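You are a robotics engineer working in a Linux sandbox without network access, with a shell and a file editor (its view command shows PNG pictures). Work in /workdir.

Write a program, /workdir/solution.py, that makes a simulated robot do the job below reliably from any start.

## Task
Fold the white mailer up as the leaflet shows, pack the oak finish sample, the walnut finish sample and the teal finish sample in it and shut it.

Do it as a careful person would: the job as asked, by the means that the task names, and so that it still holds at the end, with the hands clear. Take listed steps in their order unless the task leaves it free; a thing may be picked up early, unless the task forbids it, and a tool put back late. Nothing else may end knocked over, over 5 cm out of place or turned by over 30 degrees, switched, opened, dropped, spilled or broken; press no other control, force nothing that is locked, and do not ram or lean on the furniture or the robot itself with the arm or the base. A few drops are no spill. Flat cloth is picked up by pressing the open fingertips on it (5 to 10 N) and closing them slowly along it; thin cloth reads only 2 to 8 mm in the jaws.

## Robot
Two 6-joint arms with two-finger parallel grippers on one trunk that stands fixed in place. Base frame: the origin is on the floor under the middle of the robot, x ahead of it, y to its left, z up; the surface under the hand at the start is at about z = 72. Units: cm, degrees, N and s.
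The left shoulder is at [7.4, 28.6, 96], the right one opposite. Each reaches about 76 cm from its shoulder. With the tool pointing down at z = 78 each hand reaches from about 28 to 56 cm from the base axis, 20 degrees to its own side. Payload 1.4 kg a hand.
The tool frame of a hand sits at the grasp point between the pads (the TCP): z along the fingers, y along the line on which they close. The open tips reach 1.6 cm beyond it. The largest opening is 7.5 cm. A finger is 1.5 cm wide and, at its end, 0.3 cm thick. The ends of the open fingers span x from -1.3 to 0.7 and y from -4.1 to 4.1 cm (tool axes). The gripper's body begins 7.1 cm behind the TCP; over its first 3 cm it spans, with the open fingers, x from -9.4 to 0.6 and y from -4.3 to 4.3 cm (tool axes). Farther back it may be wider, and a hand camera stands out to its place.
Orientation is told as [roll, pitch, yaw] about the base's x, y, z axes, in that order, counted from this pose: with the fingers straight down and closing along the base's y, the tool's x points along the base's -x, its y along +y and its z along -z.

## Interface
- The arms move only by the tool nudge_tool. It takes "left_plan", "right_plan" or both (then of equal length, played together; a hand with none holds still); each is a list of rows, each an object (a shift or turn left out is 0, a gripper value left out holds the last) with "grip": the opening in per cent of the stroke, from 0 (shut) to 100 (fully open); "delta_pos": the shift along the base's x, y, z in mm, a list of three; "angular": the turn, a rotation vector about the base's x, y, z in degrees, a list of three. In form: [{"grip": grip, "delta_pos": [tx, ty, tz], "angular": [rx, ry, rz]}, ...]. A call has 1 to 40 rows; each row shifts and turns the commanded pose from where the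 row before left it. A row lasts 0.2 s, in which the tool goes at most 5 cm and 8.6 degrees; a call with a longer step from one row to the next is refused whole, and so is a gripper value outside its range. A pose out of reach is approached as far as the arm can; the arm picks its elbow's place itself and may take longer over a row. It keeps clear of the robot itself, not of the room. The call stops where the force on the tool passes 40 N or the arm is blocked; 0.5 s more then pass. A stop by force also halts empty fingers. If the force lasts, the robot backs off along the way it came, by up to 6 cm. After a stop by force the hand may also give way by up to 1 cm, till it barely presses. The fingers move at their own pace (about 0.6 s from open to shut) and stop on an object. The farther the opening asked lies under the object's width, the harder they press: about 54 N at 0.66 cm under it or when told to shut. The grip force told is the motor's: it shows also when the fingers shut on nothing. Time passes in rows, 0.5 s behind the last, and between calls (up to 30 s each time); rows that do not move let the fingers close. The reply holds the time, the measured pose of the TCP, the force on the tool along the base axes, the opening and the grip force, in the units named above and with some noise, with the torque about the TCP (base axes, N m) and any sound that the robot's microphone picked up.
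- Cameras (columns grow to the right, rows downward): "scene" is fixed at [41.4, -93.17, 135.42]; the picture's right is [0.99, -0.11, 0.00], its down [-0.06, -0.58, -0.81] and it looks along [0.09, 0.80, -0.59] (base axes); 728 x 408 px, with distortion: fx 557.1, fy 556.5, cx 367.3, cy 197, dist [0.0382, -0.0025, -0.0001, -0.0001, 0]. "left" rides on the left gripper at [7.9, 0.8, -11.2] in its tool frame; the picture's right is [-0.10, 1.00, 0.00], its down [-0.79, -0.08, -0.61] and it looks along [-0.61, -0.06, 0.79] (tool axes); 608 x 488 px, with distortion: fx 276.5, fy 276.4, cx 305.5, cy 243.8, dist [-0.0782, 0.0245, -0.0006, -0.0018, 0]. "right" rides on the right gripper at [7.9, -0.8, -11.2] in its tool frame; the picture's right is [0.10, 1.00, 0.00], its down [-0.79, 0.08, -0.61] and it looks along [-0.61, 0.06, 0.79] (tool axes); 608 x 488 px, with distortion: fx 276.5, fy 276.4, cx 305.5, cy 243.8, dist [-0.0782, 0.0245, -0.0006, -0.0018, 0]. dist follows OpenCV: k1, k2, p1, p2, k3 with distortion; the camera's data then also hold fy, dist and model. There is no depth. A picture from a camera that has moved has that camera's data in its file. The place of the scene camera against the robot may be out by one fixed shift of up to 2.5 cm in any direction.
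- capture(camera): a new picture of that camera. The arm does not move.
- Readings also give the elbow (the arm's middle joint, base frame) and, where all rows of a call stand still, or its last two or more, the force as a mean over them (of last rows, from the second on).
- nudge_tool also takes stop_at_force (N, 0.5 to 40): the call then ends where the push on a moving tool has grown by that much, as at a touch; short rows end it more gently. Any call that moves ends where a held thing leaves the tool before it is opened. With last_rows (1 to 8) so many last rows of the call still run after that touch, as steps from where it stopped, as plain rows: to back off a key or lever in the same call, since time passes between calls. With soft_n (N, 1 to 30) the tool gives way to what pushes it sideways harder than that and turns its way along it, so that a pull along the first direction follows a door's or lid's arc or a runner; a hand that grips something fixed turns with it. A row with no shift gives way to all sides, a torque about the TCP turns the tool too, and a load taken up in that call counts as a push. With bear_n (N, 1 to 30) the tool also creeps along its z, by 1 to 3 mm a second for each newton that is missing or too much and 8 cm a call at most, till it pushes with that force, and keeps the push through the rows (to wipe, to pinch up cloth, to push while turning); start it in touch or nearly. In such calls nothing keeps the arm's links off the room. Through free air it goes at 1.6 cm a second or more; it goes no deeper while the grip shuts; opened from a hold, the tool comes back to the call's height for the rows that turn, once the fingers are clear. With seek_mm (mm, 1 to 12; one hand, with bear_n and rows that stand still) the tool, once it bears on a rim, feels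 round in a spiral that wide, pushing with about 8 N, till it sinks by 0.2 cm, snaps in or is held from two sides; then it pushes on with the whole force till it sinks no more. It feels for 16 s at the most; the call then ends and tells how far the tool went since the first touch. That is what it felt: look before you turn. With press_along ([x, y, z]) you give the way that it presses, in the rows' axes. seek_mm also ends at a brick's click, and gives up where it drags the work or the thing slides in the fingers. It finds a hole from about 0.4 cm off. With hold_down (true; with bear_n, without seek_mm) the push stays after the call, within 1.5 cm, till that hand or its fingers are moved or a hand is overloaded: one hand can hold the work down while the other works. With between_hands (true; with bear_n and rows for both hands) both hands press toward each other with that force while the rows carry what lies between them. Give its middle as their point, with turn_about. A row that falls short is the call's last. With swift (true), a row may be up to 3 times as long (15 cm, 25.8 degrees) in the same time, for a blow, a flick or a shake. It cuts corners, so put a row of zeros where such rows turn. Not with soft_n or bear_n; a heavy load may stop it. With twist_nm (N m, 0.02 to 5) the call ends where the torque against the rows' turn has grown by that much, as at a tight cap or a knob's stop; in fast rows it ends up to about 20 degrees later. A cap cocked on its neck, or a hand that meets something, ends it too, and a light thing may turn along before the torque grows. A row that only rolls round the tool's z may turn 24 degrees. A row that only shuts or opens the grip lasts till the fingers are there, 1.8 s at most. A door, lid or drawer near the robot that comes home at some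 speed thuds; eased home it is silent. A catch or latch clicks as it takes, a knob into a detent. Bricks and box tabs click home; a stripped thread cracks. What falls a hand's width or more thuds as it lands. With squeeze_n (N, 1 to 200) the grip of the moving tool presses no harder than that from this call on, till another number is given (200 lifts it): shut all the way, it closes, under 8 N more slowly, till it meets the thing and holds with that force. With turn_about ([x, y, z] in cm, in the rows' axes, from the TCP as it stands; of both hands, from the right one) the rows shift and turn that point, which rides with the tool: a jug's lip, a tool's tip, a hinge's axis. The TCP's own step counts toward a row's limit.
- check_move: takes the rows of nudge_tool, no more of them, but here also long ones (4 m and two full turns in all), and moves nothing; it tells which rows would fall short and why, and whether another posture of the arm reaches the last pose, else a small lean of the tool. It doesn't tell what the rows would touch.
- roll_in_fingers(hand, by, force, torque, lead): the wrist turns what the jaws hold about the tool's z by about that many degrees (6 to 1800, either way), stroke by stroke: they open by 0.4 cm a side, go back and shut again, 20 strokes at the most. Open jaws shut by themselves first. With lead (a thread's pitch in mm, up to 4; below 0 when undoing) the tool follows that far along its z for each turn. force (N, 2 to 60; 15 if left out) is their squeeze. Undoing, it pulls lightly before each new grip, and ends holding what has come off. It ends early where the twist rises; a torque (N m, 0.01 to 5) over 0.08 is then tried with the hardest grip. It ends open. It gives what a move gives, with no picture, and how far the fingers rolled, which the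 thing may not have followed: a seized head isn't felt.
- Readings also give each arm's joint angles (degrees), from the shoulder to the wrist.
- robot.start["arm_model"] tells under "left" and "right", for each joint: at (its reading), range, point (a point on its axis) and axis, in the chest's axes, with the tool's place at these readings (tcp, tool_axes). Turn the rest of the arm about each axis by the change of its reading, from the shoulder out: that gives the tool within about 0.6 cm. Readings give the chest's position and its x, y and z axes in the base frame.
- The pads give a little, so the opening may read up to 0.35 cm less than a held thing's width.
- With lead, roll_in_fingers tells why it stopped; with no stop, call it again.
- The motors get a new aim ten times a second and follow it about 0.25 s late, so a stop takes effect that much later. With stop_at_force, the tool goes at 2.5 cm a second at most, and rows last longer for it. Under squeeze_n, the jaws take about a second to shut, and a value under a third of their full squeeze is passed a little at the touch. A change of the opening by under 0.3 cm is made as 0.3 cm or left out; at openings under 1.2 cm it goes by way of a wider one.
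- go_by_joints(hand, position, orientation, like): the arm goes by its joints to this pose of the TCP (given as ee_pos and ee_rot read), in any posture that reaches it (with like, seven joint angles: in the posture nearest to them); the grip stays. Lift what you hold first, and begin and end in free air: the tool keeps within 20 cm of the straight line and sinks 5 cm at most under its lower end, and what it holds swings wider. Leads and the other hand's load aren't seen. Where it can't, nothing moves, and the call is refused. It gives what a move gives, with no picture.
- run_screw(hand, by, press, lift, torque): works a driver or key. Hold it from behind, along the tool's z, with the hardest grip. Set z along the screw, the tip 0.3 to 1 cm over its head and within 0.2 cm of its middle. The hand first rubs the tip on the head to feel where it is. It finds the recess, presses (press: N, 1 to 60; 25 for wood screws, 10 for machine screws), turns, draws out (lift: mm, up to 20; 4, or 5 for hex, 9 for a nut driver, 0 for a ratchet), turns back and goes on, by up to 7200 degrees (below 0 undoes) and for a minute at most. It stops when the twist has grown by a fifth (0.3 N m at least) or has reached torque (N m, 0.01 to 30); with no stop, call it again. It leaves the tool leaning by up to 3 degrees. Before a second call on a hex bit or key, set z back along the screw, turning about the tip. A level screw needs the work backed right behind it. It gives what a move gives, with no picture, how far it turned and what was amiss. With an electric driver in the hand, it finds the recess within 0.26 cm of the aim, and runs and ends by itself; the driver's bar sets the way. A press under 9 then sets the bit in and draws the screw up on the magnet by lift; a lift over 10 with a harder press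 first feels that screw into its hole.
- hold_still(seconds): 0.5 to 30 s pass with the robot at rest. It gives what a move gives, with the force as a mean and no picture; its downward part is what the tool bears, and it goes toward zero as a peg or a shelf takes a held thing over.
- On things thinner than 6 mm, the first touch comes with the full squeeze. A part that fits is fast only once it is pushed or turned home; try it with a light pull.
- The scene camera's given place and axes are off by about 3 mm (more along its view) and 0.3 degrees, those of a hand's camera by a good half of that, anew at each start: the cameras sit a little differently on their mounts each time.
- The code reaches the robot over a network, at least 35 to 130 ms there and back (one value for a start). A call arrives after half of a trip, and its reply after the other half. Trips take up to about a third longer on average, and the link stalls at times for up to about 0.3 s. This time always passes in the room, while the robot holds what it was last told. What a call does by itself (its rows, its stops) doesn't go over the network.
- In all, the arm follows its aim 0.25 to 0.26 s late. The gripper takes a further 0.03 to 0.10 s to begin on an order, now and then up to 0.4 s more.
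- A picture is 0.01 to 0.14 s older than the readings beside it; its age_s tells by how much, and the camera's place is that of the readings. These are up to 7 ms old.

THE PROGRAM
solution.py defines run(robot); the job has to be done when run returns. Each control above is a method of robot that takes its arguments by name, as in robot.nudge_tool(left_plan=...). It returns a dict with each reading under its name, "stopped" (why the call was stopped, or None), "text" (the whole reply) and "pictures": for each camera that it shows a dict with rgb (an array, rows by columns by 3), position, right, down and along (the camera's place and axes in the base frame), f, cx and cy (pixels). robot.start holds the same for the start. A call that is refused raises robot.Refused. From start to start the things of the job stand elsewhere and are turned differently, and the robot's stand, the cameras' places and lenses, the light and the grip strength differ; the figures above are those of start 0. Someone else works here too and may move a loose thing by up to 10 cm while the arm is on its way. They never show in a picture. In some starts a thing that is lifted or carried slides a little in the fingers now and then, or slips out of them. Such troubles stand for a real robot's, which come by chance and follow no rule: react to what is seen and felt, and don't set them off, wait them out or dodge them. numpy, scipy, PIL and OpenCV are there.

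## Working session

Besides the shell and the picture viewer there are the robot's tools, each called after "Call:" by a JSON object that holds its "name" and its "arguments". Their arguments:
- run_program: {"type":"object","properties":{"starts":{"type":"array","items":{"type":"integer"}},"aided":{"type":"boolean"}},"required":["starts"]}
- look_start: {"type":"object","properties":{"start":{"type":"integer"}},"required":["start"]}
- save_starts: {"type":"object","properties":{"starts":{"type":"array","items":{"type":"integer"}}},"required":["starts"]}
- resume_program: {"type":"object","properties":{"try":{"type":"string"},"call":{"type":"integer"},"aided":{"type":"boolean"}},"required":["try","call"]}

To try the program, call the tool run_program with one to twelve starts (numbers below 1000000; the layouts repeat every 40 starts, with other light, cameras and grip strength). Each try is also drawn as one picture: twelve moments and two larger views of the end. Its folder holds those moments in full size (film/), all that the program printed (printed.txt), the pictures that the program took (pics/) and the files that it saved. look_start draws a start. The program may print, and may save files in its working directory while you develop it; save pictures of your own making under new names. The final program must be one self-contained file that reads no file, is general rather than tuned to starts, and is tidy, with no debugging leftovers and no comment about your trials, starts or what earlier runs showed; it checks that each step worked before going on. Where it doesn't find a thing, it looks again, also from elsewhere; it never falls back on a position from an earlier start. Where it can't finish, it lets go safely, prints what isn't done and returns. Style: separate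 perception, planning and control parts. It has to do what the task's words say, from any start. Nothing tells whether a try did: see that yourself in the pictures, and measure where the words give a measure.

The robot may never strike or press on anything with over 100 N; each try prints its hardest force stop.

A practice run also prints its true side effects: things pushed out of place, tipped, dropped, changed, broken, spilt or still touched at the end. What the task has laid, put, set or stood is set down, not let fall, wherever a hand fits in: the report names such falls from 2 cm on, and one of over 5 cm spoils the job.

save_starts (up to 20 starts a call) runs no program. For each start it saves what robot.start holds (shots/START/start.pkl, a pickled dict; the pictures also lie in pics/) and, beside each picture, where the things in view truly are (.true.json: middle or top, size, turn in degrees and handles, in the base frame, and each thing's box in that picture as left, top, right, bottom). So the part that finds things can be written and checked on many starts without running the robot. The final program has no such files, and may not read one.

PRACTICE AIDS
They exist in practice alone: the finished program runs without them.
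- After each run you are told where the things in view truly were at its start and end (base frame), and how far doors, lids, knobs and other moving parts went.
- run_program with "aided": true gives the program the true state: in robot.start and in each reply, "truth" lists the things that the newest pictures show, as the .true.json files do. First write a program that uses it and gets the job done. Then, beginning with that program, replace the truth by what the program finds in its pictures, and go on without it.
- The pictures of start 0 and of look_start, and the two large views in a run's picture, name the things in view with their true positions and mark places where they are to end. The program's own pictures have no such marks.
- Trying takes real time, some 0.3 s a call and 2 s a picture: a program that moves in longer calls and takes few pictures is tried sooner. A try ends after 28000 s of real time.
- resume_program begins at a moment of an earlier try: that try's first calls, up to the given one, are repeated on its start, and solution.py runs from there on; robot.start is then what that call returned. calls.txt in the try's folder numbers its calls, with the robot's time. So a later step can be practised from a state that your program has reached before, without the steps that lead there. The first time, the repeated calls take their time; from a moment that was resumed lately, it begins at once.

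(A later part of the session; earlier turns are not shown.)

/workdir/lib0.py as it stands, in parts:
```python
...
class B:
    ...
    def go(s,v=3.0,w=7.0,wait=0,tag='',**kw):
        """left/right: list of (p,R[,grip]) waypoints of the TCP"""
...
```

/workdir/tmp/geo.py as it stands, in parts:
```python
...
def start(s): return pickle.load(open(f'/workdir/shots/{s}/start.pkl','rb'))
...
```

```bash
cd /workdir
cat > model.py <<'E'
import numpy as np, cv2, pickle
from scipy.spatial.transform import Rotation as Rot
R0=np.diag([-1.,1,-1])
def rmat(rpy): return Rot.from_euler('xyz',rpy,degrees=True).as_matrix()@R0
def unit(v): v=np.array(v,float); return v/np.linalg.norm(v)
def rot(ax,deg):
    x,y,z=unit(ax);a=np.radians(deg);K=np.array([[0,-z,y],[z,0,-x],[-y,x,0]]);return np.eye(3)+np.sin(a)*K+(1-np.cos(a))*K@K
def frame(z,x):
    z=unit(z); x=unit(np.array(x,float)-z*np.dot(x,z)); return np.column_stack([x,np.cross(z,x),z])
def H(R=np.eye(3),p=(0,0,0)):
    T=np.eye(4);T[:3,:3]=R;T[:3,3]=p;return T
def about(p,ax,deg):
    R=rot(ax,deg);return H(R,p-R@p)
def ap(T,P): return np.asarray(P)@T[:3,:3].T+T[:3,3]
AM=pickle.load(open('/workdir/shots/0/start.pkl','rb'))['arm_model']
J=[0,1,3,4,5,6]
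class Kin:
    def __init__(s,h,am=AM):
        m=am[h];s.q0=np.array(m['at'])[J];s.lim=np.array(m['range'])[J]
        s.pt=np.array(m['point'])[J]+[0,0,96];s.ax=np.array([unit(m['axis'][j]) for j in J])
        s.T0=H(Rot.from_matrix(np.array(m['tool_axes']).T).as_matrix(),np.array(m['tcp'])+[0,0,96])
    def chain(s,q):
        T=np.eye(4);P=[];A=[]
        for i in range(6):
            P.append(ap(T,s.pt[i]));A.append(T[:3,:3]@s.ax[i]);T=T@about(s.pt[i],s.ax[i],q[i]-s.q0[i])
        return T@s.T0,np.array(P),np.array(A)
    def ik(s,T,q=None,it=40):
        q=s.q0.copy() if q is None else np.array(q,float)
        for k in range(it):
            F,P,A=s.chain(q)
            e=np.r_[T[:3,3]-F[:3,3],20*Rot.from_matrix(T[:3,:3]@F[:3,:3].T).as_rotvec()]
            if np.linalg.norm(e)<0.01: break
            Jm=np.vstack([np.cross(A,F[:3,3]-P).T,20*A.T])
            d=np.degrees(np.linalg.solve(Jm.T@Jm+0.5*np.eye(6),Jm.T@e));d*=min(1,25/np.abs(d).max())
            q=np.clip(q+d,s.lim[:,0],s.lim[:,1])
        return q,np.linalg.norm(e)
KIN={h:Kin(h) for h in ('left','right')}
def box(x,y,z): return np.array([[a,b,c] for a in x for b in y for c in z],float)
def cyl(a,b,r,n=10):
    d=unit(b-a);u=unit(np.cross(d,[0.3,0.5,0.81]));v=np.cross(d,u);t=np.arange(n)*2*np.pi/n
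    ring=r*(np.outer(np.cos(t),u)+np.outer(np.sin(t),v));return np.vstack([a+ring,b+ring])
def finger(o,sg):
    P=[]
    for z,x0,x1,t in [(1.6,-0.6,0.65,0.25),(-3.5,-5.2,0.65,1.45),(-6.9,-6.5,0.65,2.35)]:
        P+=[[x,sg*(o/2+y),z] for x in (x0,x1) for y in (0,t)]
    return np.array(P)
def hand_shapes(o):
    return dict(f1=finger(o,1),f2=finger(o,-1),root=box((-9.6,0.6),(-o/2-2.3,o/2+2.3),(-6.3,-7.6)),rail=box((-9.4,0.6),(-4.3,4.3),(-7.1,-10.1)),
      motor=cyl(np.array([-4.35,0,-10]),np.array([-4.35,0,-20.]),3.0),rod=box((-2,9),(-.6,.6),(-11,-12.2)),cam=box((7.7,11.2),(-2,2),(-10.6,-14.3)))
def arm_shapes(h,q,o):
    T,P,A=KIN[h].chain(q);S={k:ap(T,v) for k,v in hand_shapes(o).items()}
    w5=ap(T,[-4.35,0,-16.66]);d=unit(P[4]-w5)
    S['m5']=cyl(w5+3*d,w5+9.3*d,3.1)
    S['m4']=cyl(P[3]-3.6*A[3],P[3]+3.6*A[3],3.2)
    S['l4']=np.vstack([cyl(P[3]-3*A[3],P[3]+3*A[3],2.5),cyl(w5+3*d,w5+8*d,2.8)])
    f=unit(P[3]-P[2]);n=np.cross(A[2],f);n*=np.sign(np.dot(n,P[2]-P[1]))
    k=P[2]+f*4+n*5.5
    S['fore']=cyl(k,P[3],3.0);S['elbow']=np.vstack([cyl(P[2]-4*A[2],P[2]+4*A[2],3.5),cyl(k-3.5*A[2],k+3.5*A[2],3.2)]);S['upper']=cyl(P[1],P[2],3.3)
    return S
def gjk(A,B):
    """distance of two convex hulls (Frank-Wolfe w/ line search; 0 if they meet)"""
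    v=A.mean(0)-B.mean(0)
    for i in range(200):
        w=A[np.argmin(A@v)]-B[np.argmax(B@v)];n=np.linalg.norm(v)
        if n<0.02: return 0.
        if n-w@v/n<0.03: break
        d=w-v;v=v+np.clip(-v@d/(d@d),0,1)*d
    return float(np.linalg.norm(v))
def clearance(SA,SB,skip=('f1','f2')):
    best=(99,'','')
    C=[(np.linalg.norm(a.mean(0)-b.mean(0))-np.linalg.norm(a-a.mean(0),axis=1).max()-np.linalg.norm(b-b.mean(0),axis=1).max(),i,j) for i,a in SA.items() for j,b in SB.items() if i not in skip and j not in skip]
    for lo,i,j in sorted(C):
        if lo>best[0]: break
        best=min(best,(gjk(SA[i],SB[j]),i,j))
    return best
E
cat > e1.py <<'E'
def run(robot):
    b=B(robot); rng=np.random.default_rng(1); out=[]
    b.go(left=([35,20,90],rmat([0,0,0]),0),right=([35,-20,90],rmat([0,0,0]),0))
    def chk(**tg):
        kw={}
        for h,ts in tg.items():
            p,R=b.cmd[h]; rows=[]
            for q,Q in ts:
                rows.append(dict(delta_pos=((np.array(q)-p)*10).tolist(),angular=Rot.from_matrix(Q@R.T).as_rotvec(degrees=True).tolist())); p,R=np.array(q),Q
            kw[h+'_plan']=rows
        return robot.check_move(**kw)['text']
    for i in range(260):
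        RL=rmat([rng.uniform(-35,10),rng.uniform(-35,15),0])@rot([0,0,1],rng.uniform(-60,130))
        RR=rmat([rng.uniform(-10,35),rng.uniform(-35,15),0])@rot([0,0,1],rng.uniform(-130,60))
        pl=np.array([rng.uniform(32,46),rng.uniform(-2,4),rng.uniform(76,84)]); pr=np.array([rng.uniform(32,46),8,rng.uniform(76,84)]); p0=pr*[1,0,1]+[0,-24,0]
        t=chk(left=[([38,20,90],RL),(pl,RL),(pl,RL)],right=[([38,-24,90],RR),(p0,RR),(pr,RR)])
        out.append((pl,RL,p0,pr,RR,t))
    o2=[]
    for i in range(60):
        RL=rmat([rng.uniform(-35,35),rng.uniform(-45,15),0])@rot([0,0,1],rng.uniform(-60,100))
        p0=np.array([38,rng.uniform(0,30),rng.uniform(73,84)]);p1=p0*[0,1,1]+[8,0,0]
        o2.append((p0,p1,RL,chk(left=[(p0,RL),(p1,RL)])))
    pickle.dump((out,o2),open('chk.pkl','wb'))
E
cat lib0.py e1.py > solution.py
```

```text
(no output)
```

Call:
{"name": "run_program", "arguments": {"starts": [21], "aided": true}}

```text
start 21: the program ran to its end; ended at 43 s after 321 calls; force stops 0; side effects: none; picture: runs/012_start21/film.png
truly, at the start (base frame, cm): white mailer middle [40.7, 5.3, 72.1], turned -67.0 degrees; oak finish sample middle [36.9, -24.5, 74.2], turned -94.0 degrees; white mailer inside top [41.0, 5.5, 72.3], turned -67.0 degrees; walnut finish sample middle [45.8, -25.0, 74.2], turned -94.0 degrees; teal finish sample middle [54.8, -25.6, 74.2], turned -94.0 degrees; white mailer front wall middle [32.5, 1.8, 72.1], turned to 0.0 degrees (shut 90.0, open 0.0); white mailer left front ear middle [27.9, 12.9, 72.1], turned to -0.0 degrees (shut 90.0, open 0.0); sample board middle [45.8, -25.0, 72.7], turned -94.0 degrees; white mailer right front ear middle [37.3, -9.2, 72.1], turned to -0.0 degrees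 (shut 90.0, open 0.0); white mailer left outer wall middle [35.5, 17.3, 72.1], turned to -0.0 degrees (shut 90.0, open 0.0); white mailer right inner wall middle [48.6, -13.3, 72.1], turned to 0.0 degrees (shut 90.0, open 0.0); white mailer left wall top middle [34.1, 20.6, 72.1], turned to 0.0 degrees (shut 90.0, open 0.0); white mailer right wall top middle [47.2, -10.0, 72.1], turned to 0.0 degrees (shut 90.0, open 0.0); white mailer right outer wall middle [45.8, -6.7, 72.1], turned to -0.0 degrees (shut 90.0, open 0.0); white mailer left inner wall middle [32.7, 23.9, 72.1], turned to 0.0 degrees (shut 90.0, open 0.0); white mailer back wall middle [48.9, 8.8, 72.1], turned to -0.0 degrees (shut 90.0, open 0.0)
truly, at the end (base frame, cm): white mailer middle [40.7, 5.3, 72.1], turned -67.0 degrees; oak finish sample middle [36.9, -24.5, 74.2], turned -94.0 degrees; white mailer inside top [41.0, 5.5, 72.3], turned -67.0 degrees; walnut finish sample middle [45.8, -25.0, 74.2], turned -94.0 degrees; teal finish sample middle [54.8, -25.6, 74.2], turned -94.0 degrees; white mailer left wall top middle [34.1, 20.6, 72.1], turned to 0.0 degrees (shut 90.0, open 0.0); white mailer left outer wall middle [35.5, 17.3, 72.1], turned to -0.0 degrees (shut 90.0, open 0.0); white mailer left inner wall middle [32.7, 23.9, 72.1], turned to 0.0 degrees (shut 90.0, open 0.0); white mailer left back ear middle [44.0, 19.8, 72.1], turned to 0.0 degrees (shut 90.0, open 0.0); white mailer left front ear middle [27.9, 12.9, 72.1], turned to -0.0 degrees (shut 90.0, open 0.0); sample board middle [45.8, -25.0, 72.7], turned -94.0 degrees; white mailer right front ear middle [37.3, -9.2, 72.1], turned to -0.0 degrees (shut 90.0, open 0.0); white mailer right inner wall middle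 [48.6, -13.3, 72.1], turned to 0.0 degrees (shut 90.0, open 0.0); white mailer right wall top middle [47.2, -10.0, 72.1], turned to 0.0 degrees (shut 90.0, open 0.0); white mailer right outer wall middle [45.8, -6.7, 72.1], turned to -0.0 degrees (shut 90.0, open 0.0); white mailer back wall middle [48.9, 8.8, 72.1], turned to -0.0 degrees (shut 90.0, open 0.0)
truly, parts that move: white mailer front wall turns from 90 (shut) to 0 (open) degrees: 0 at the start, 0 to 0 on the way, 0 at the end; white mailer left front ear turns from 90 (shut) to 0 (open) degrees: -0 at the start, -0 to -0 on the way, -0 at the end; white mailer right front ear turns from 90 (shut) to 0 (open) degrees: -0 at the start, -0 to -0 on the way, -0 at the end; white mailer left outer wall turns from 90 (shut) to 0 (open) degrees: -0 at the start, -0 to -0 on the way, -0 at the end; white mailer right inner wall turns from 90 (shut) to 0 (open) degrees: 0 at the start, 0 to 0 on the way, 0 at the end; white mailer left wall top turns from 90 (shut) to 0 (open) degrees: 0 at the start, 0 to 0 on the way, 0 at the end; white mailer right wall top turns from 90 (shut) to 0 (open) degrees: 0 at the start, 0 to 0 on the way, 0 at the end; white mailer right outer wall turns from 90 (shut) to 0 (open) degrees: -0 at the start, -0 to -0 on the way, -0 at the end
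```

```bash
cd /workdir; cat > tmp/cal.py <<'E'
import sys,re,glob,collections;sys.path.insert(0,'/workdir')
from model import *
out,o2=pickle.load(open(glob.glob('/workdir/runs/012*/chk.pkl')[0],'rb'))
D=collections.defaultdict(list);other=collections.Counter()
for pl,RL,p0,pr,RR,t in out:
    m=re.match(r'right hand would fall short: row 3 \(row 3: the arm would meet the other arm; short by ([\d.]+) cm and 0.0',t)
    if not m or 'left hand' in t: other[re.sub(r'[\d.]{3,}','',t)[:90]]+=1;continue
    p=pr-unit(pr-p0)*float(m[1])
    ql,e1=KIN['left'].ik(H(RL,pl));qr,e2=KIN['right'].ik(H(RR,p))
    c=clearance(arm_shapes('left',ql,0),arm_shapes('right',qr,0))
    D[tuple(sorted(c[1:]))].append(round(c[0],1))
for k,v in D.items(): print(k,sorted(v))
print(other.most_common(6))
for p0,p1,RL,t in o2[:24]:
    m=re.search(r'row 2: (.*?); short by ([\d.]+) cm',t)
    if m:
        p=p1-unit(p1-p0)*float(m[2]);q,e=KIN['left'].ik(H(RL,p));S=arm_shapes('left',q,0)
        c=clearance(S,{'plat':box((-13,13),(-42,42),(79,85.3))},skip=('upper',))
        print(m[1][:45],p.round(1),q.round(),c)
E
python3 tmp/cal.py
```

```text
('rail', 'rail') [0.0, 0.0, 0.0, 0.0, 0.0, 0.0, 0.0, 0.0, 0.0, 0.0, 0.0, 0.0, 0.0, 0.0, 0.0, 0.0, 0.0, 0.0, 0.0, 0.0, 0.0, 0.0, 0.0, 0.0, 0.0, 0.0, 0.0, 0.0, 0.0, 0.0, 0.0, 0.0, 0.0, 0.0, 0.0, 0.0, 0.0, 0.0, 0.3, 0.3, 0.4, 0.4, 0.6, 1.0]
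('m4', 'm5') [0.0, 0.3, 0.3, 0.4, 0.4, 0.5, 0.5, 0.6, 0.6, 0.7, 0.8, 1.0, 1.0, 1.0, 1.2, 1.3, 1.4, 1.5]
('m5', 'm5') [0.0, 0.0, 0.0, 0.0, 0.0, 0.0, 0.0, 0.0, 0.0, 0.0, 0.0, 0.0, 0.0, 0.0, 0.0, 0.1, 0.1, 0.1, 0.1, 0.2, 0.2, 0.2, 0.2, 0.2, 0.2, 0.3, 0.3, 0.3, 0.4, 0.5, 0.6, 0.6, 1.1]
('m5', 'motor') [0.1, 0.1, 0.7, 0.7]
('rail', 'root') [0.0, 0.0, 0.0, 0.0, 0.0, 0.0, 0.0, 0.0, 0.0, 0.1, 0.1, 0.2, 0.4, 0.6, 0.7]
('cam', 'motor') [0.0, 0.0, 0.0, 0.0, 0.0, 0.0, 0.0, 0.0, 0.0, 0.0, 0.0, 0.0, 0.0, 0.0, 0.0]
('motor', 'rail') [0.0, 0.0, 0.0, 0.0, 0.0, 0.0, 0.0, 0.0, 0.0, 0.0, 0.0, 0.0, 0.0, 0.0, 0.0, 0.0, 0.0, 0.0, 0.0, 0.0, 0.0, 0.0, 0.0, 0.1, 0.1]
('cam', 'l4') [0.0, 0.0, 0.0, 0.0, 0.0, 0.0, 0.0, 0.0, 0.0, 0.0, 0.0, 0.0, 0.0, 0.0, 0.0, 0.0, 0.0, 0.0]
('m5', 'rail') [0.0, 0.0, 0.0, 0.0, 0.0, 0.0, 0.0, 0.0, 0.0, 0.0, 0.0, 0.0, 0.0, 0.1, 0.1, 0.1, 0.1, 0.2, 0.2, 0.3, 0.4, 0.7]
('cam', 'm5') [0.0, 0.0]
('cam', 'rail') [0.0, 0.0, 0.0, 0.0, 0.0, 0.0, 0.0, 0.1, 0.2, 0.6]
('motor', 'root') [0.0]
('l4', 'rail') [0.0, 0.0, 0.0, 0.0, 0.0, 0.0, 0.0]
('cam', 'cam') [0.0, 0.0]
('m5', 'root') [0.0, 0.1]
('l4', 'm5') [0.0, 0.0, 0.1, 0.2, 0.5, 0.7]
('rail', 'rod') [0.0]
('fore', 'm4') [1.8]
[('every row is in reach', 18), ('left hand would fall short: row 2, 3 (row 2: joint 4 at its end (1 is at the shoulder); sh', 10), ('right hand would fall short: row 3 (row 3: joint 4 at its end (1 is at the shoulder); shor', 2), ('right hand would fall short: row 2, 3 (row 2: joint 6 at its end (1 is at the shoulder); s', 1), ("right hand would fall short: row 3 (row 3: the arm can't take that pose from this posture;", 1), ('right hand would fall short: row 1, 2 (row 1: joint 6 at its end (1 is at the shoulder); s', 1)]
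the arm would meet the robot's body [18.2 27.7 74.7] [-20.  28. 149.  20.  69.   6.] (1.2754152309995992, 'cam', 'plat')
the arm would meet the robot's body [18.5  3.5 76. ] [ 54.  23. 136.  15.  87.  82.] (2.2978794795934783, 'cam', 'plat')
the arm would meet the robot's body [17.3 20.5 82.2] [ 15.  -3. 150.  37.  77.  35.] (3.914477570397634, 'f1', 'plat')
joint 3 at its end (1 is at the shoulder) [26.4 17.5 74.9] [ 28.  25. 175. -61.  72. -59.] (4.978019560680775, 'rail', 'plat')
the arm would meet the robot's body [22.9 23.8 76.6] [ 40.   2. 166.  -5. 103. -35.] (1.3312352634981943, 'cam', 'plat')
the arm would meet the robot's body [25.5  2.9 79.1] [ 73.  61.  78.  72. 134.  14.] (3.415488986718685, 'cam', 'plat')
the arm would meet the robot's body [17.1  8.4 80.8] [ 52.  13. 133.  32.  83.  35.] (4.063764698505838, 'f2', 'plat')
the arm would meet the robot's body [22.6 10.7 78.8] [ 60.   9. 145.   8. 102. -14.] (2.0270903988121423, 'cam', 'plat')
the arm would meet the robot's body [19.3 21.3 74. ] [ 46.  34. 135.  30. 102.  -2.] (1.8102181139747726, 'cam', 'plat')
the arm would meet the robot's body [18.9 26.7 80.4] [  7. -19. 163.  28.  94.  44.] (2.791326532238108, 'rail', 'plat')
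the arm would meet the robot's body [31.4  4.3 79.5] [ 38.  20. 154. -39.  88.  72.] (2.5667498981806682, 'cam', 'plat')
the arm would meet the robot's body [23.6 19.6 80.8] [  6.  -9. 164.   2.  64.  20.] (1.4651797409621432, 'cam', 'plat')
the arm would meet the robot's body [20.4 23.  78.5] [ 37.   4. 152.  22. 103.   9.] (2.871724576730734, 'cam', 'plat')
the arm would meet the robot's body [28.8 24.2 80.9] [ 10. -15. 171. -16.  76. -28.] (0.8953065035014081, 'cam', 'plat')
the arm would meet the robot's body [24.2 25.5 73.3] [ 14.  23. 146.  17. 104.  62.] (3.095732693470586, 'cam', 'plat')
the arm would meet the robot's body [28.9 17.2 74.3] [ 29.  18. 150.  -4. 103.  67.] (2.717279336276973, 'cam', 'plat')
the arm would meet the robot's body [18.5 13.2 81.9] [ 44. -16. 160.  12.  69. -35.] (2.3548709524601277, 'cam', 'plat')
the arm would meet the robot's body [26.3 28.3 75.7] [ 24.  31. 132.  30. 119.  21.] (2.4104147747352616, 'cam', 'plat')
the arm would meet the robot's body [20.9  7.8 76.5] [ 55.  16. 144.   3.  83. -17.] (2.456763650179952, 'cam', 'plat')
the arm would meet the robot's body [25.6  2.8 73.2] [ 51.  39. 158. -67.  94.  44.] (1.2304650991894257, 'cam', 'plat')
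the arm would meet the robot's body [23.9 10.3 73.2] [ 44.  41. 114.  44.  98.  82.] (3.079089449831782, 'cam', 'plat')
the arm would meet the robot's body [30.4 20.3 80.9] [ 31.  -4. 160. -12. 103.  -6.] (1.269577259506247, 'cam', 'plat')
the arm would meet the robot's body [17.2  8.1 83.7] [ 53.  -6. 146.  18.  72. -16.] (3.582535775208322, 'cam', 'plat')
the arm would meet the robot's body [24.2 28.9 83.8] [-19. -28. 163.  20.  70.  17.] (3.664841595848332, 'cam', 'plat')
```

```bash
cd /workdir; ls; cat lib0.py; cat e1.py; ls runs
```

```text
e1.py
lib0.py
model.py
pics
runs
shots
solution.py
start0
tmp
import numpy as np, time, pickle
from scipy.spatial.transform import Rotation as Rot
R0=np.diag([-1.,1,-1])
def rmat(rpy): return Rot.from_euler('xyz',rpy,degrees=True).as_matrix()@R0
def unit(v): v=np.array(v,float); return v/np.linalg.norm(v)
def frame(z,x):
    z=unit(z); x=unit(np.array(x,float)-z*np.dot(x,z)); return np.column_stack([x,np.cross(z,x),z])
def rot(ax,deg): return Rot.from_rotvec(unit(ax)*deg,degrees=True).as_matrix()
def extra(r):
    return ' | '.join(l for l in r['text'].split('\n') if not l.startswith(('t:','left_','right_','chest','left joints allow','right joints allow')))
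class B:
    def __init__(s,robot):
        s.r=robot; s.last=robot.start; s.pics=[]; s.T={}
        s.cmd={h:s.meas(h) for h in ('left','right')}
        s.note(robot.start)
    def meas(s,h): return np.array(s.last[h+'_ee_pos']),rmat(s.last[h+'_ee_rot'])
    def log(s,*a): print(*a,file=open('log.txt','a'))
    def note(s,r):
        s.now={}
        for t in r.get('truth',[]): s.T[t['name']]=t; s.now[t['name']]=t
    def angles(s):
        m=s.now.get('white mailer',{})
        return f"M{m.get('centre')},{m.get('yaw')},t{m.get('tilt')} "+' '.join(''.join(w[0] for w in n.split()[2:])+'=%.0f'%t['now'] for n,t in sorted(s.now.items()) if 'now' in t and abs(t['now'])>=0.5)
    def cap(s,*cs):
        for c in cs:
            r=s.r.capture(camera=c); s.note(r); s.pics.append((c,s.last,r))
            s.log('   pic',len(s.pics)-1,c,s.angles())
        return r['pictures'][c]
    def go(s,v=3.0,w=7.0,wait=0,tag='',**kw):
        """left/right: list of (p,R[,grip]) waypoints of the TCP"""
        tg={h:kw.pop(h) for h in ('left','right') if h in kw}
        tg={h:(t if isinstance(t,list) else [t]) for h,t in tg.items()}
        rows={h:[] for h in tg}
        for k in range(max(len(t) for t in tg.values())):
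            n=1;D={}
            for h,ts in tg.items():
                t=ts[min(k,len(ts)-1)]
                p,R=s.cmd[h]; q=np.array(t[0],float); Q=t[1]
                rv=Rot.from_matrix(Q@R.T).as_rotvec(degrees=True)
                n=max(n,int(np.ceil(np.linalg.norm(q-p)/v)),int(np.ceil(np.linalg.norm(rv)/w)))
                D[h]=(q-p,rv,t); s.cmd[h]=(q,Q)
            for h in tg:
                rr=[dict(delta_pos=(D[h][0]*10/n).tolist(),angular=(D[h][1]/n).tolist()) for i in range(n)]
                if len(D[h][2])>2: rr[0]['grip']=D[h][2][2]
                rows[h]+=rr
        for h in tg: rows[h]+=[{'delta_pos':[0,0,0]}]*wait
        n=len(next(iter(rows.values())))
        for i in range(0,n,40):
            s.last=r=s.r.nudge_tool(**{h+'_plan':rows[h][i:i+40] for h in tg},**kw); s.note(r)
            if r['stopped']: break
        s.log(tag,'t',r['t'],r['stopped'] or '',s.angles(),extra(r))
        for h in tg:
            p,R=s.meas(h)
            s.log('     ',h[0],np.round(p,2),'err',np.round(p-s.cmd[h][0],2),np.round(Rot.from_matrix(R@s.cmd[h][1].T).as_rotvec(degrees=True),1),'F',r[h+'_force'],'o',r[h+'_opening'],np.round(np.delete(r[h+'_joint angles'],2)).astype(int))
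            if r['stopped'] or 'short' in r['text']: s.cmd[h]=(p,R)
        return r
    def save(s): pickle.dump(s.pics,open('log.pkl','wb'))
def at(tip,R,g=None,off=(0,0,1.6)):
    p=np.array(tip,float)-R@np.array(off,float)
    return (p,R) if g is None else (p,R,g)
def mframe(T):
    m=T['white mailer'];a=m['yaw']
    return np.array(m['centre'][:2]+[72.0]),rot([0,0,1],a)
def run(robot):
    b=B(robot); rng=np.random.default_rng(1); out=[]
    b.go(left=([35,20,90],rmat([0,0,0]),0),right=([35,-20,90],rmat([0,0,0]),0))
    def chk(**tg):
        kw={}
        for h,ts in tg.items():
            p,R=b.cmd[h]; rows=[]
            for q,Q in ts:
                rows.append(dict(delta_pos=((np.array(q)-p)*10).tolist(),angular=Rot.from_matrix(Q@R.T).as_rotvec(degrees=True).tolist())); p,R=np.array(q),Q
            kw[h+'_plan']=rows
        return robot.check_move(**kw)['text']
    for i in range(260):
        RL=rmat([rng.uniform(-35,10),rng.uniform(-35,15),0])@rot([0,0,1],rng.uniform(-60,130))
        RR=rmat([rng.uniform(-10,35),rng.uniform(-35,15),0])@rot([0,0,1],rng.uniform(-130,60))
        pl=np.array([rng.uniform(32,46),rng.uniform(-2,4),rng.uniform(76,84)]); pr=np.array([rng.uniform(32,46),8,rng.uniform(76,84)]); p0=pr*[1,0,1]+[0,-24,0]
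        t=chk(left=[([38,20,90],RL),(pl,RL),(pl,RL)],right=[([38,-24,90],RR),(p0,RR),(pr,RR)])
        out.append((pl,RL,p0,pr,RR,t))
    o2=[]
    for i in range(60):
        RL=rmat([rng.uniform(-35,35),rng.uniform(-45,15),0])@rot([0,0,1],rng.uniform(-60,100))
        p0=np.array([38,rng.uniform(0,30),rng.uniform(73,84)]);p1=p0*[0,1,1]+[8,0,0]
        o2.append((p0,p1,RL,chk(left=[(p0,RL),(p1,RL)])))
    pickle.dump((out,o2),open('chk.pkl','wb'))
003_start21
004_start21
005_start21
006_start21
007_start21
008_start21
009_start12
010_start21
011_start21
012_start21
```

```bash
cd /workdir; cat model.py; cat tmp/geo.py; cat tmp/mont.py; cat tmp/show.py; ls tmp; ls start0/pics; ls shots/0 shots/0/pics
```

```text
import numpy as np, cv2, pickle
from scipy.spatial.transform import Rotation as Rot
R0=np.diag([-1.,1,-1])
def rmat(rpy): return Rot.from_euler('xyz',rpy,degrees=True).as_matrix()@R0
def unit(v): v=np.array(v,float); return v/np.linalg.norm(v)
def rot(ax,deg):
    x,y,z=unit(ax);a=np.radians(deg);K=np.array([[0,-z,y],[z,0,-x],[-y,x,0]]);return np.eye(3)+np.sin(a)*K+(1-np.cos(a))*K@K
def frame(z,x):
    z=unit(z); x=unit(np.array(x,float)-z*np.dot(x,z)); return np.column_stack([x,np.cross(z,x),z])
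def H(R=np.eye(3),p=(0,0,0)):
    T=np.eye(4);T[:3,:3]=R;T[:3,3]=p;return T
def about(p,ax,deg):
    R=rot(ax,deg);return H(R,p-R@p)
def ap(T,P): return np.asarray(P)@T[:3,:3].T+T[:3,3]
AM=pickle.load(open('/workdir/shots/0/start.pkl','rb'))['arm_model']
J=[0,1,3,4,5,6]
class Kin:
    def __init__(s,h,am=AM):
        m=am[h];s.q0=np.array(m['at'])[J];s.lim=np.array(m['range'])[J]
        s.pt=np.array(m['point'])[J]+[0,0,96];s.ax=np.array([unit(m['axis'][j]) for j in J])
        s.T0=H(Rot.from_matrix(np.array(m['tool_axes']).T).as_matrix(),np.array(m['tcp'])+[0,0,96])
    def chain(s,q):
        T=np.eye(4);P=[];A=[]
        for i in range(6):
            P.append(ap(T,s.pt[i]));A.append(T[:3,:3]@s.ax[i]);T=T@about(s.pt[i],s.ax[i],q[i]-s.q0[i])
        return T@s.T0,np.array(P),np.array(A)
    def ik(s,T,q=None,it=40):
        q=s.q0.copy() if q is None else np.array(q,float)
        for k in range(it):
            F,P,A=s.chain(q)
            e=np.r_[T[:3,3]-F[:3,3],20*Rot.from_matrix(T[:3,:3]@F[:3,:3].T).as_rotvec()]
            if np.linalg.norm(e)<0.01: break
            Jm=np.vstack([np.cross(A,F[:3,3]-P).T,20*A.T])
            d=np.degrees(np.linalg.solve(Jm.T@Jm+0.5*np.eye(6),Jm.T@e));d*=min(1,25/np.abs(d).max())
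            q=np.clip(q+d,s.lim[:,0],s.lim[:,1])
        return q,np.linalg.norm(e)
KIN={h:Kin(h) for h in ('left','right')}
def box(x,y,z): return np.array([[a,b,c] for a in x for b in y for c in z],float)
def cyl(a,b,r,n=10):
    d=unit(b-a);u=unit(np.cross(d,[0.3,0.5,0.81]));v=np.cross(d,u);t=np.arange(n)*2*np.pi/n
    ring=r*(np.outer(np.cos(t),u)+np.outer(np.sin(t),v));return np.vstack([a+ring,b+ring])
def finger(o,sg):
    P=[]
    for z,x0,x1,t in [(1.6,-0.6,0.65,0.25),(-3.5,-5.2,0.65,1.45),(-6.9,-6.5,0.65,2.35)]:
        P+=[[x,sg*(o/2+y),z] for x in (x0,x1) for y in (0,t)]
    return np.array(P)
def hand_shapes(o):
    return dict(f1=finger(o,1),f2=finger(o,-1),root=box((-9.6,0.6),(-o/2-2.3,o/2+2.3),(-6.3,-7.6)),rail=box((-9.4,0.6),(-4.3,4.3),(-7.1,-10.1)),
      motor=cyl(np.array([-4.35,0,-10]),np.array([-4.35,0,-20.]),3.0),rod=box((-2,9),(-.6,.6),(-11,-12.2)),cam=box((7.7,11.2),(-2,2),(-10.6,-14.3)))
def arm_shapes(h,q,o):
    T,P,A=KIN[h].chain(q);S={k:ap(T,v) for k,v in hand_shapes(o).items()}
    w5=ap(T,[-4.35,0,-16.66]);d=unit(P[4]-w5)
    S['m5']=cyl(w5+3*d,w5+9.3*d,3.1)
    S['m4']=cyl(P[3]-3.6*A[3],P[3]+3.6*A[3],3.2)
    S['l4']=np.vstack([cyl(P[3]-3*A[3],P[3]+3*A[3],2.5),cyl(w5+3*d,w5+8*d,2.8)])
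    f=unit(P[3]-P[2]);n=np.cross(A[2],f);n*=np.sign(np.dot(n,P[2]-P[1]))
    k=P[2]+f*4+n*5.5
    S['fore']=cyl(k,P[3],3.0);S['elbow']=np.vstack([cyl(P[2]-4*A[2],P[2]+4*A[2],3.5),cyl(k-3.5*A[2],k+3.5*A[2],3.2)]);S['upper']=cyl(P[1],P[2],3.3)
    return S
def gjk(A,B):
    """distance of two convex hulls (Frank-Wolfe w/ line search; 0 if they meet)"""
    v=A.mean(0)-B.mean(0)
    for i in range(200):
        w=A[np.argmin(A@v)]-B[np.argmax(B@v)];n=np.linalg.norm(v)
        if n<0.02: return 0.
        if n-w@v/n<0.03: break
        d=w-v;v=v+np.clip(-v@d/(d@d),0,1)*d
    return float(np.linalg.norm(v))
def clearance(SA,SB,skip=('f1','f2')):
    best=(99,'','')
    C=[(np.linalg.norm(a.mean(0)-b.mean(0))-np.linalg.norm(a-a.mean(0),axis=1).max()-np.linalg.norm(b-b.mean(0),axis=1).max(),i,j) for i,a in SA.items() for j,b in SB.items() if i not in skip and j not in skip]
    for lo,i,j in sorted(C):
        if lo>best[0]: break
        best=min(best,(gjk(SA[i],SB[j]),i,j))
    return best
import json,pickle,numpy as np,cv2,collections
def truth(s):
    T={}
    for c in ['scene','left','right']:
        for t in json.load(open(f'/workdir/shots/{s}/pics/000_{c}.true.json'))['things']: T[t['name']]=t
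    return T
def start(s): return pickle.load(open(f'/workdir/shots/{s}/start.pkl','rb'))
def project(cam,P):
    d=P-cam['position']
    z=d@cam['along'];x=d@cam['right']/z;y=d@cam['down']/z
    k1,k2,p1,p2,k3=cam['dist'];r2=x*x+y*y;g=1+k1*r2+k2*r2**2+k3*r2**3
    xd=x*g+2*p1*x*y+p2*(r2+2*x*x);yd=y*g+p1*(r2+2*y*y)+2*p2*x*y
    return np.stack([cam['f']*xd+cam['cx'],cam['fy']*yd+cam['cy']],-1)
def mframe(T):
    m=T['white mailer'];c=np.array(m['centre'][:2]);a=np.radians(m['yaw'])
    # refine yaw from axes
    v=[]
    for n,t in T.items():
        if 'axis' in t:
            b=np.arctan2(t['axis'][1],t['axis'][0]); v.append((b-a+np.pi/4)%(np.pi/2)-np.pi/4)
    a+=np.mean(v)
    return c,a
if __name__=='__main__':
    D=collections.defaultdict(list)
    for s in range(40):
        T=truth(s);c,a=mframe(T);R=np.array([[np.cos(a),-np.sin(a)],[np.sin(a),np.cos(a)]])
        for n,t in T.items():
            if 'mailer' in n and n!='white mailer':
                for k in ['centre','pivot','top']:
                    if k in t: D[n,k].append((np.array(t[k][:2])-c)@R)
                if 'handles' in t: D[n,'handle'].append((np.array(t['handles'][0][:2])-c)@R)
                if 'axis' in t: D[n,'axis'].append((np.array(t['axis'][:2]))@R)
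                if 'shut_open' in t: D[n,'so'].append(t['shut_open'])
    for k in sorted(D): print(k,len(D[k]),np.round(np.mean(D[k],0),2),np.round(np.std(D[k],0),2))
import cv2,numpy as np,sys
def mont(files,cols,out,scale=1.0,labels=None):
    ims=[]
    for i,f in enumerate(files):
        im=cv2.imread(f) if isinstance(f,str) else f
        im=cv2.resize(im,None,fx=scale,fy=scale,interpolation=cv2.INTER_AREA if scale<1 else cv2.INTER_CUBIC)
        cv2.putText(im,str(labels[i] if labels else i),(5,20),0,0.7,(0,255,255),2)
        ims.append(im)
    h=max(i.shape[0] for i in ims);w=max(i.shape[1] for i in ims)
    rows=(len(ims)+cols-1)//cols
    M=np.zeros((rows*h,cols*w,3),np.uint8)
    for i,im in enumerate(ims):
        M[(i//cols)*h:(i//cols)*h+im.shape[0],(i%cols)*w:(i%cols)*w+im.shape[1]]=im
    cv2.imwrite(out,M)
import sys,glob,pickle,numpy as np
sys.path.insert(0,'/workdir/tmp')
from mont import mont
d=sorted(glob.glob('/workdir/runs/*'))[-1] if sys.argv[1]=='l' else glob.glob(f'/workdir/runs/{int(sys.argv[1]):03d}_*')[0]
L=pickle.load(open(d+'/log.pkl','rb'))
idx=[int(a) for a in sys.argv[4:]] or list(range(len(L)))
mont([np.ascontiguousarray(L[i][2]['pictures'][L[i][0]]['rgb'][:408,:,::-1]) for i in idx],int(sys.argv[2]),'/workdir/tmp/z.png',float(sys.argv[3]),idx)
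cal.py
g.py
geo.py
mont.py
sc0.png
sc1.png
sc2.png
sc3.png
show.py
z.png
000_left.json
000_left.png
000_right.json
000_right.png
000_scene.json
000_scene.png
shots/0:
pics
start.pkl

shots/0/pics:
000_left.json
000_left.png
000_left.true.json
000_right.json
000_right.png
000_right.true.json
000_scene.json
000_scene.png
000_scene.true.json
```

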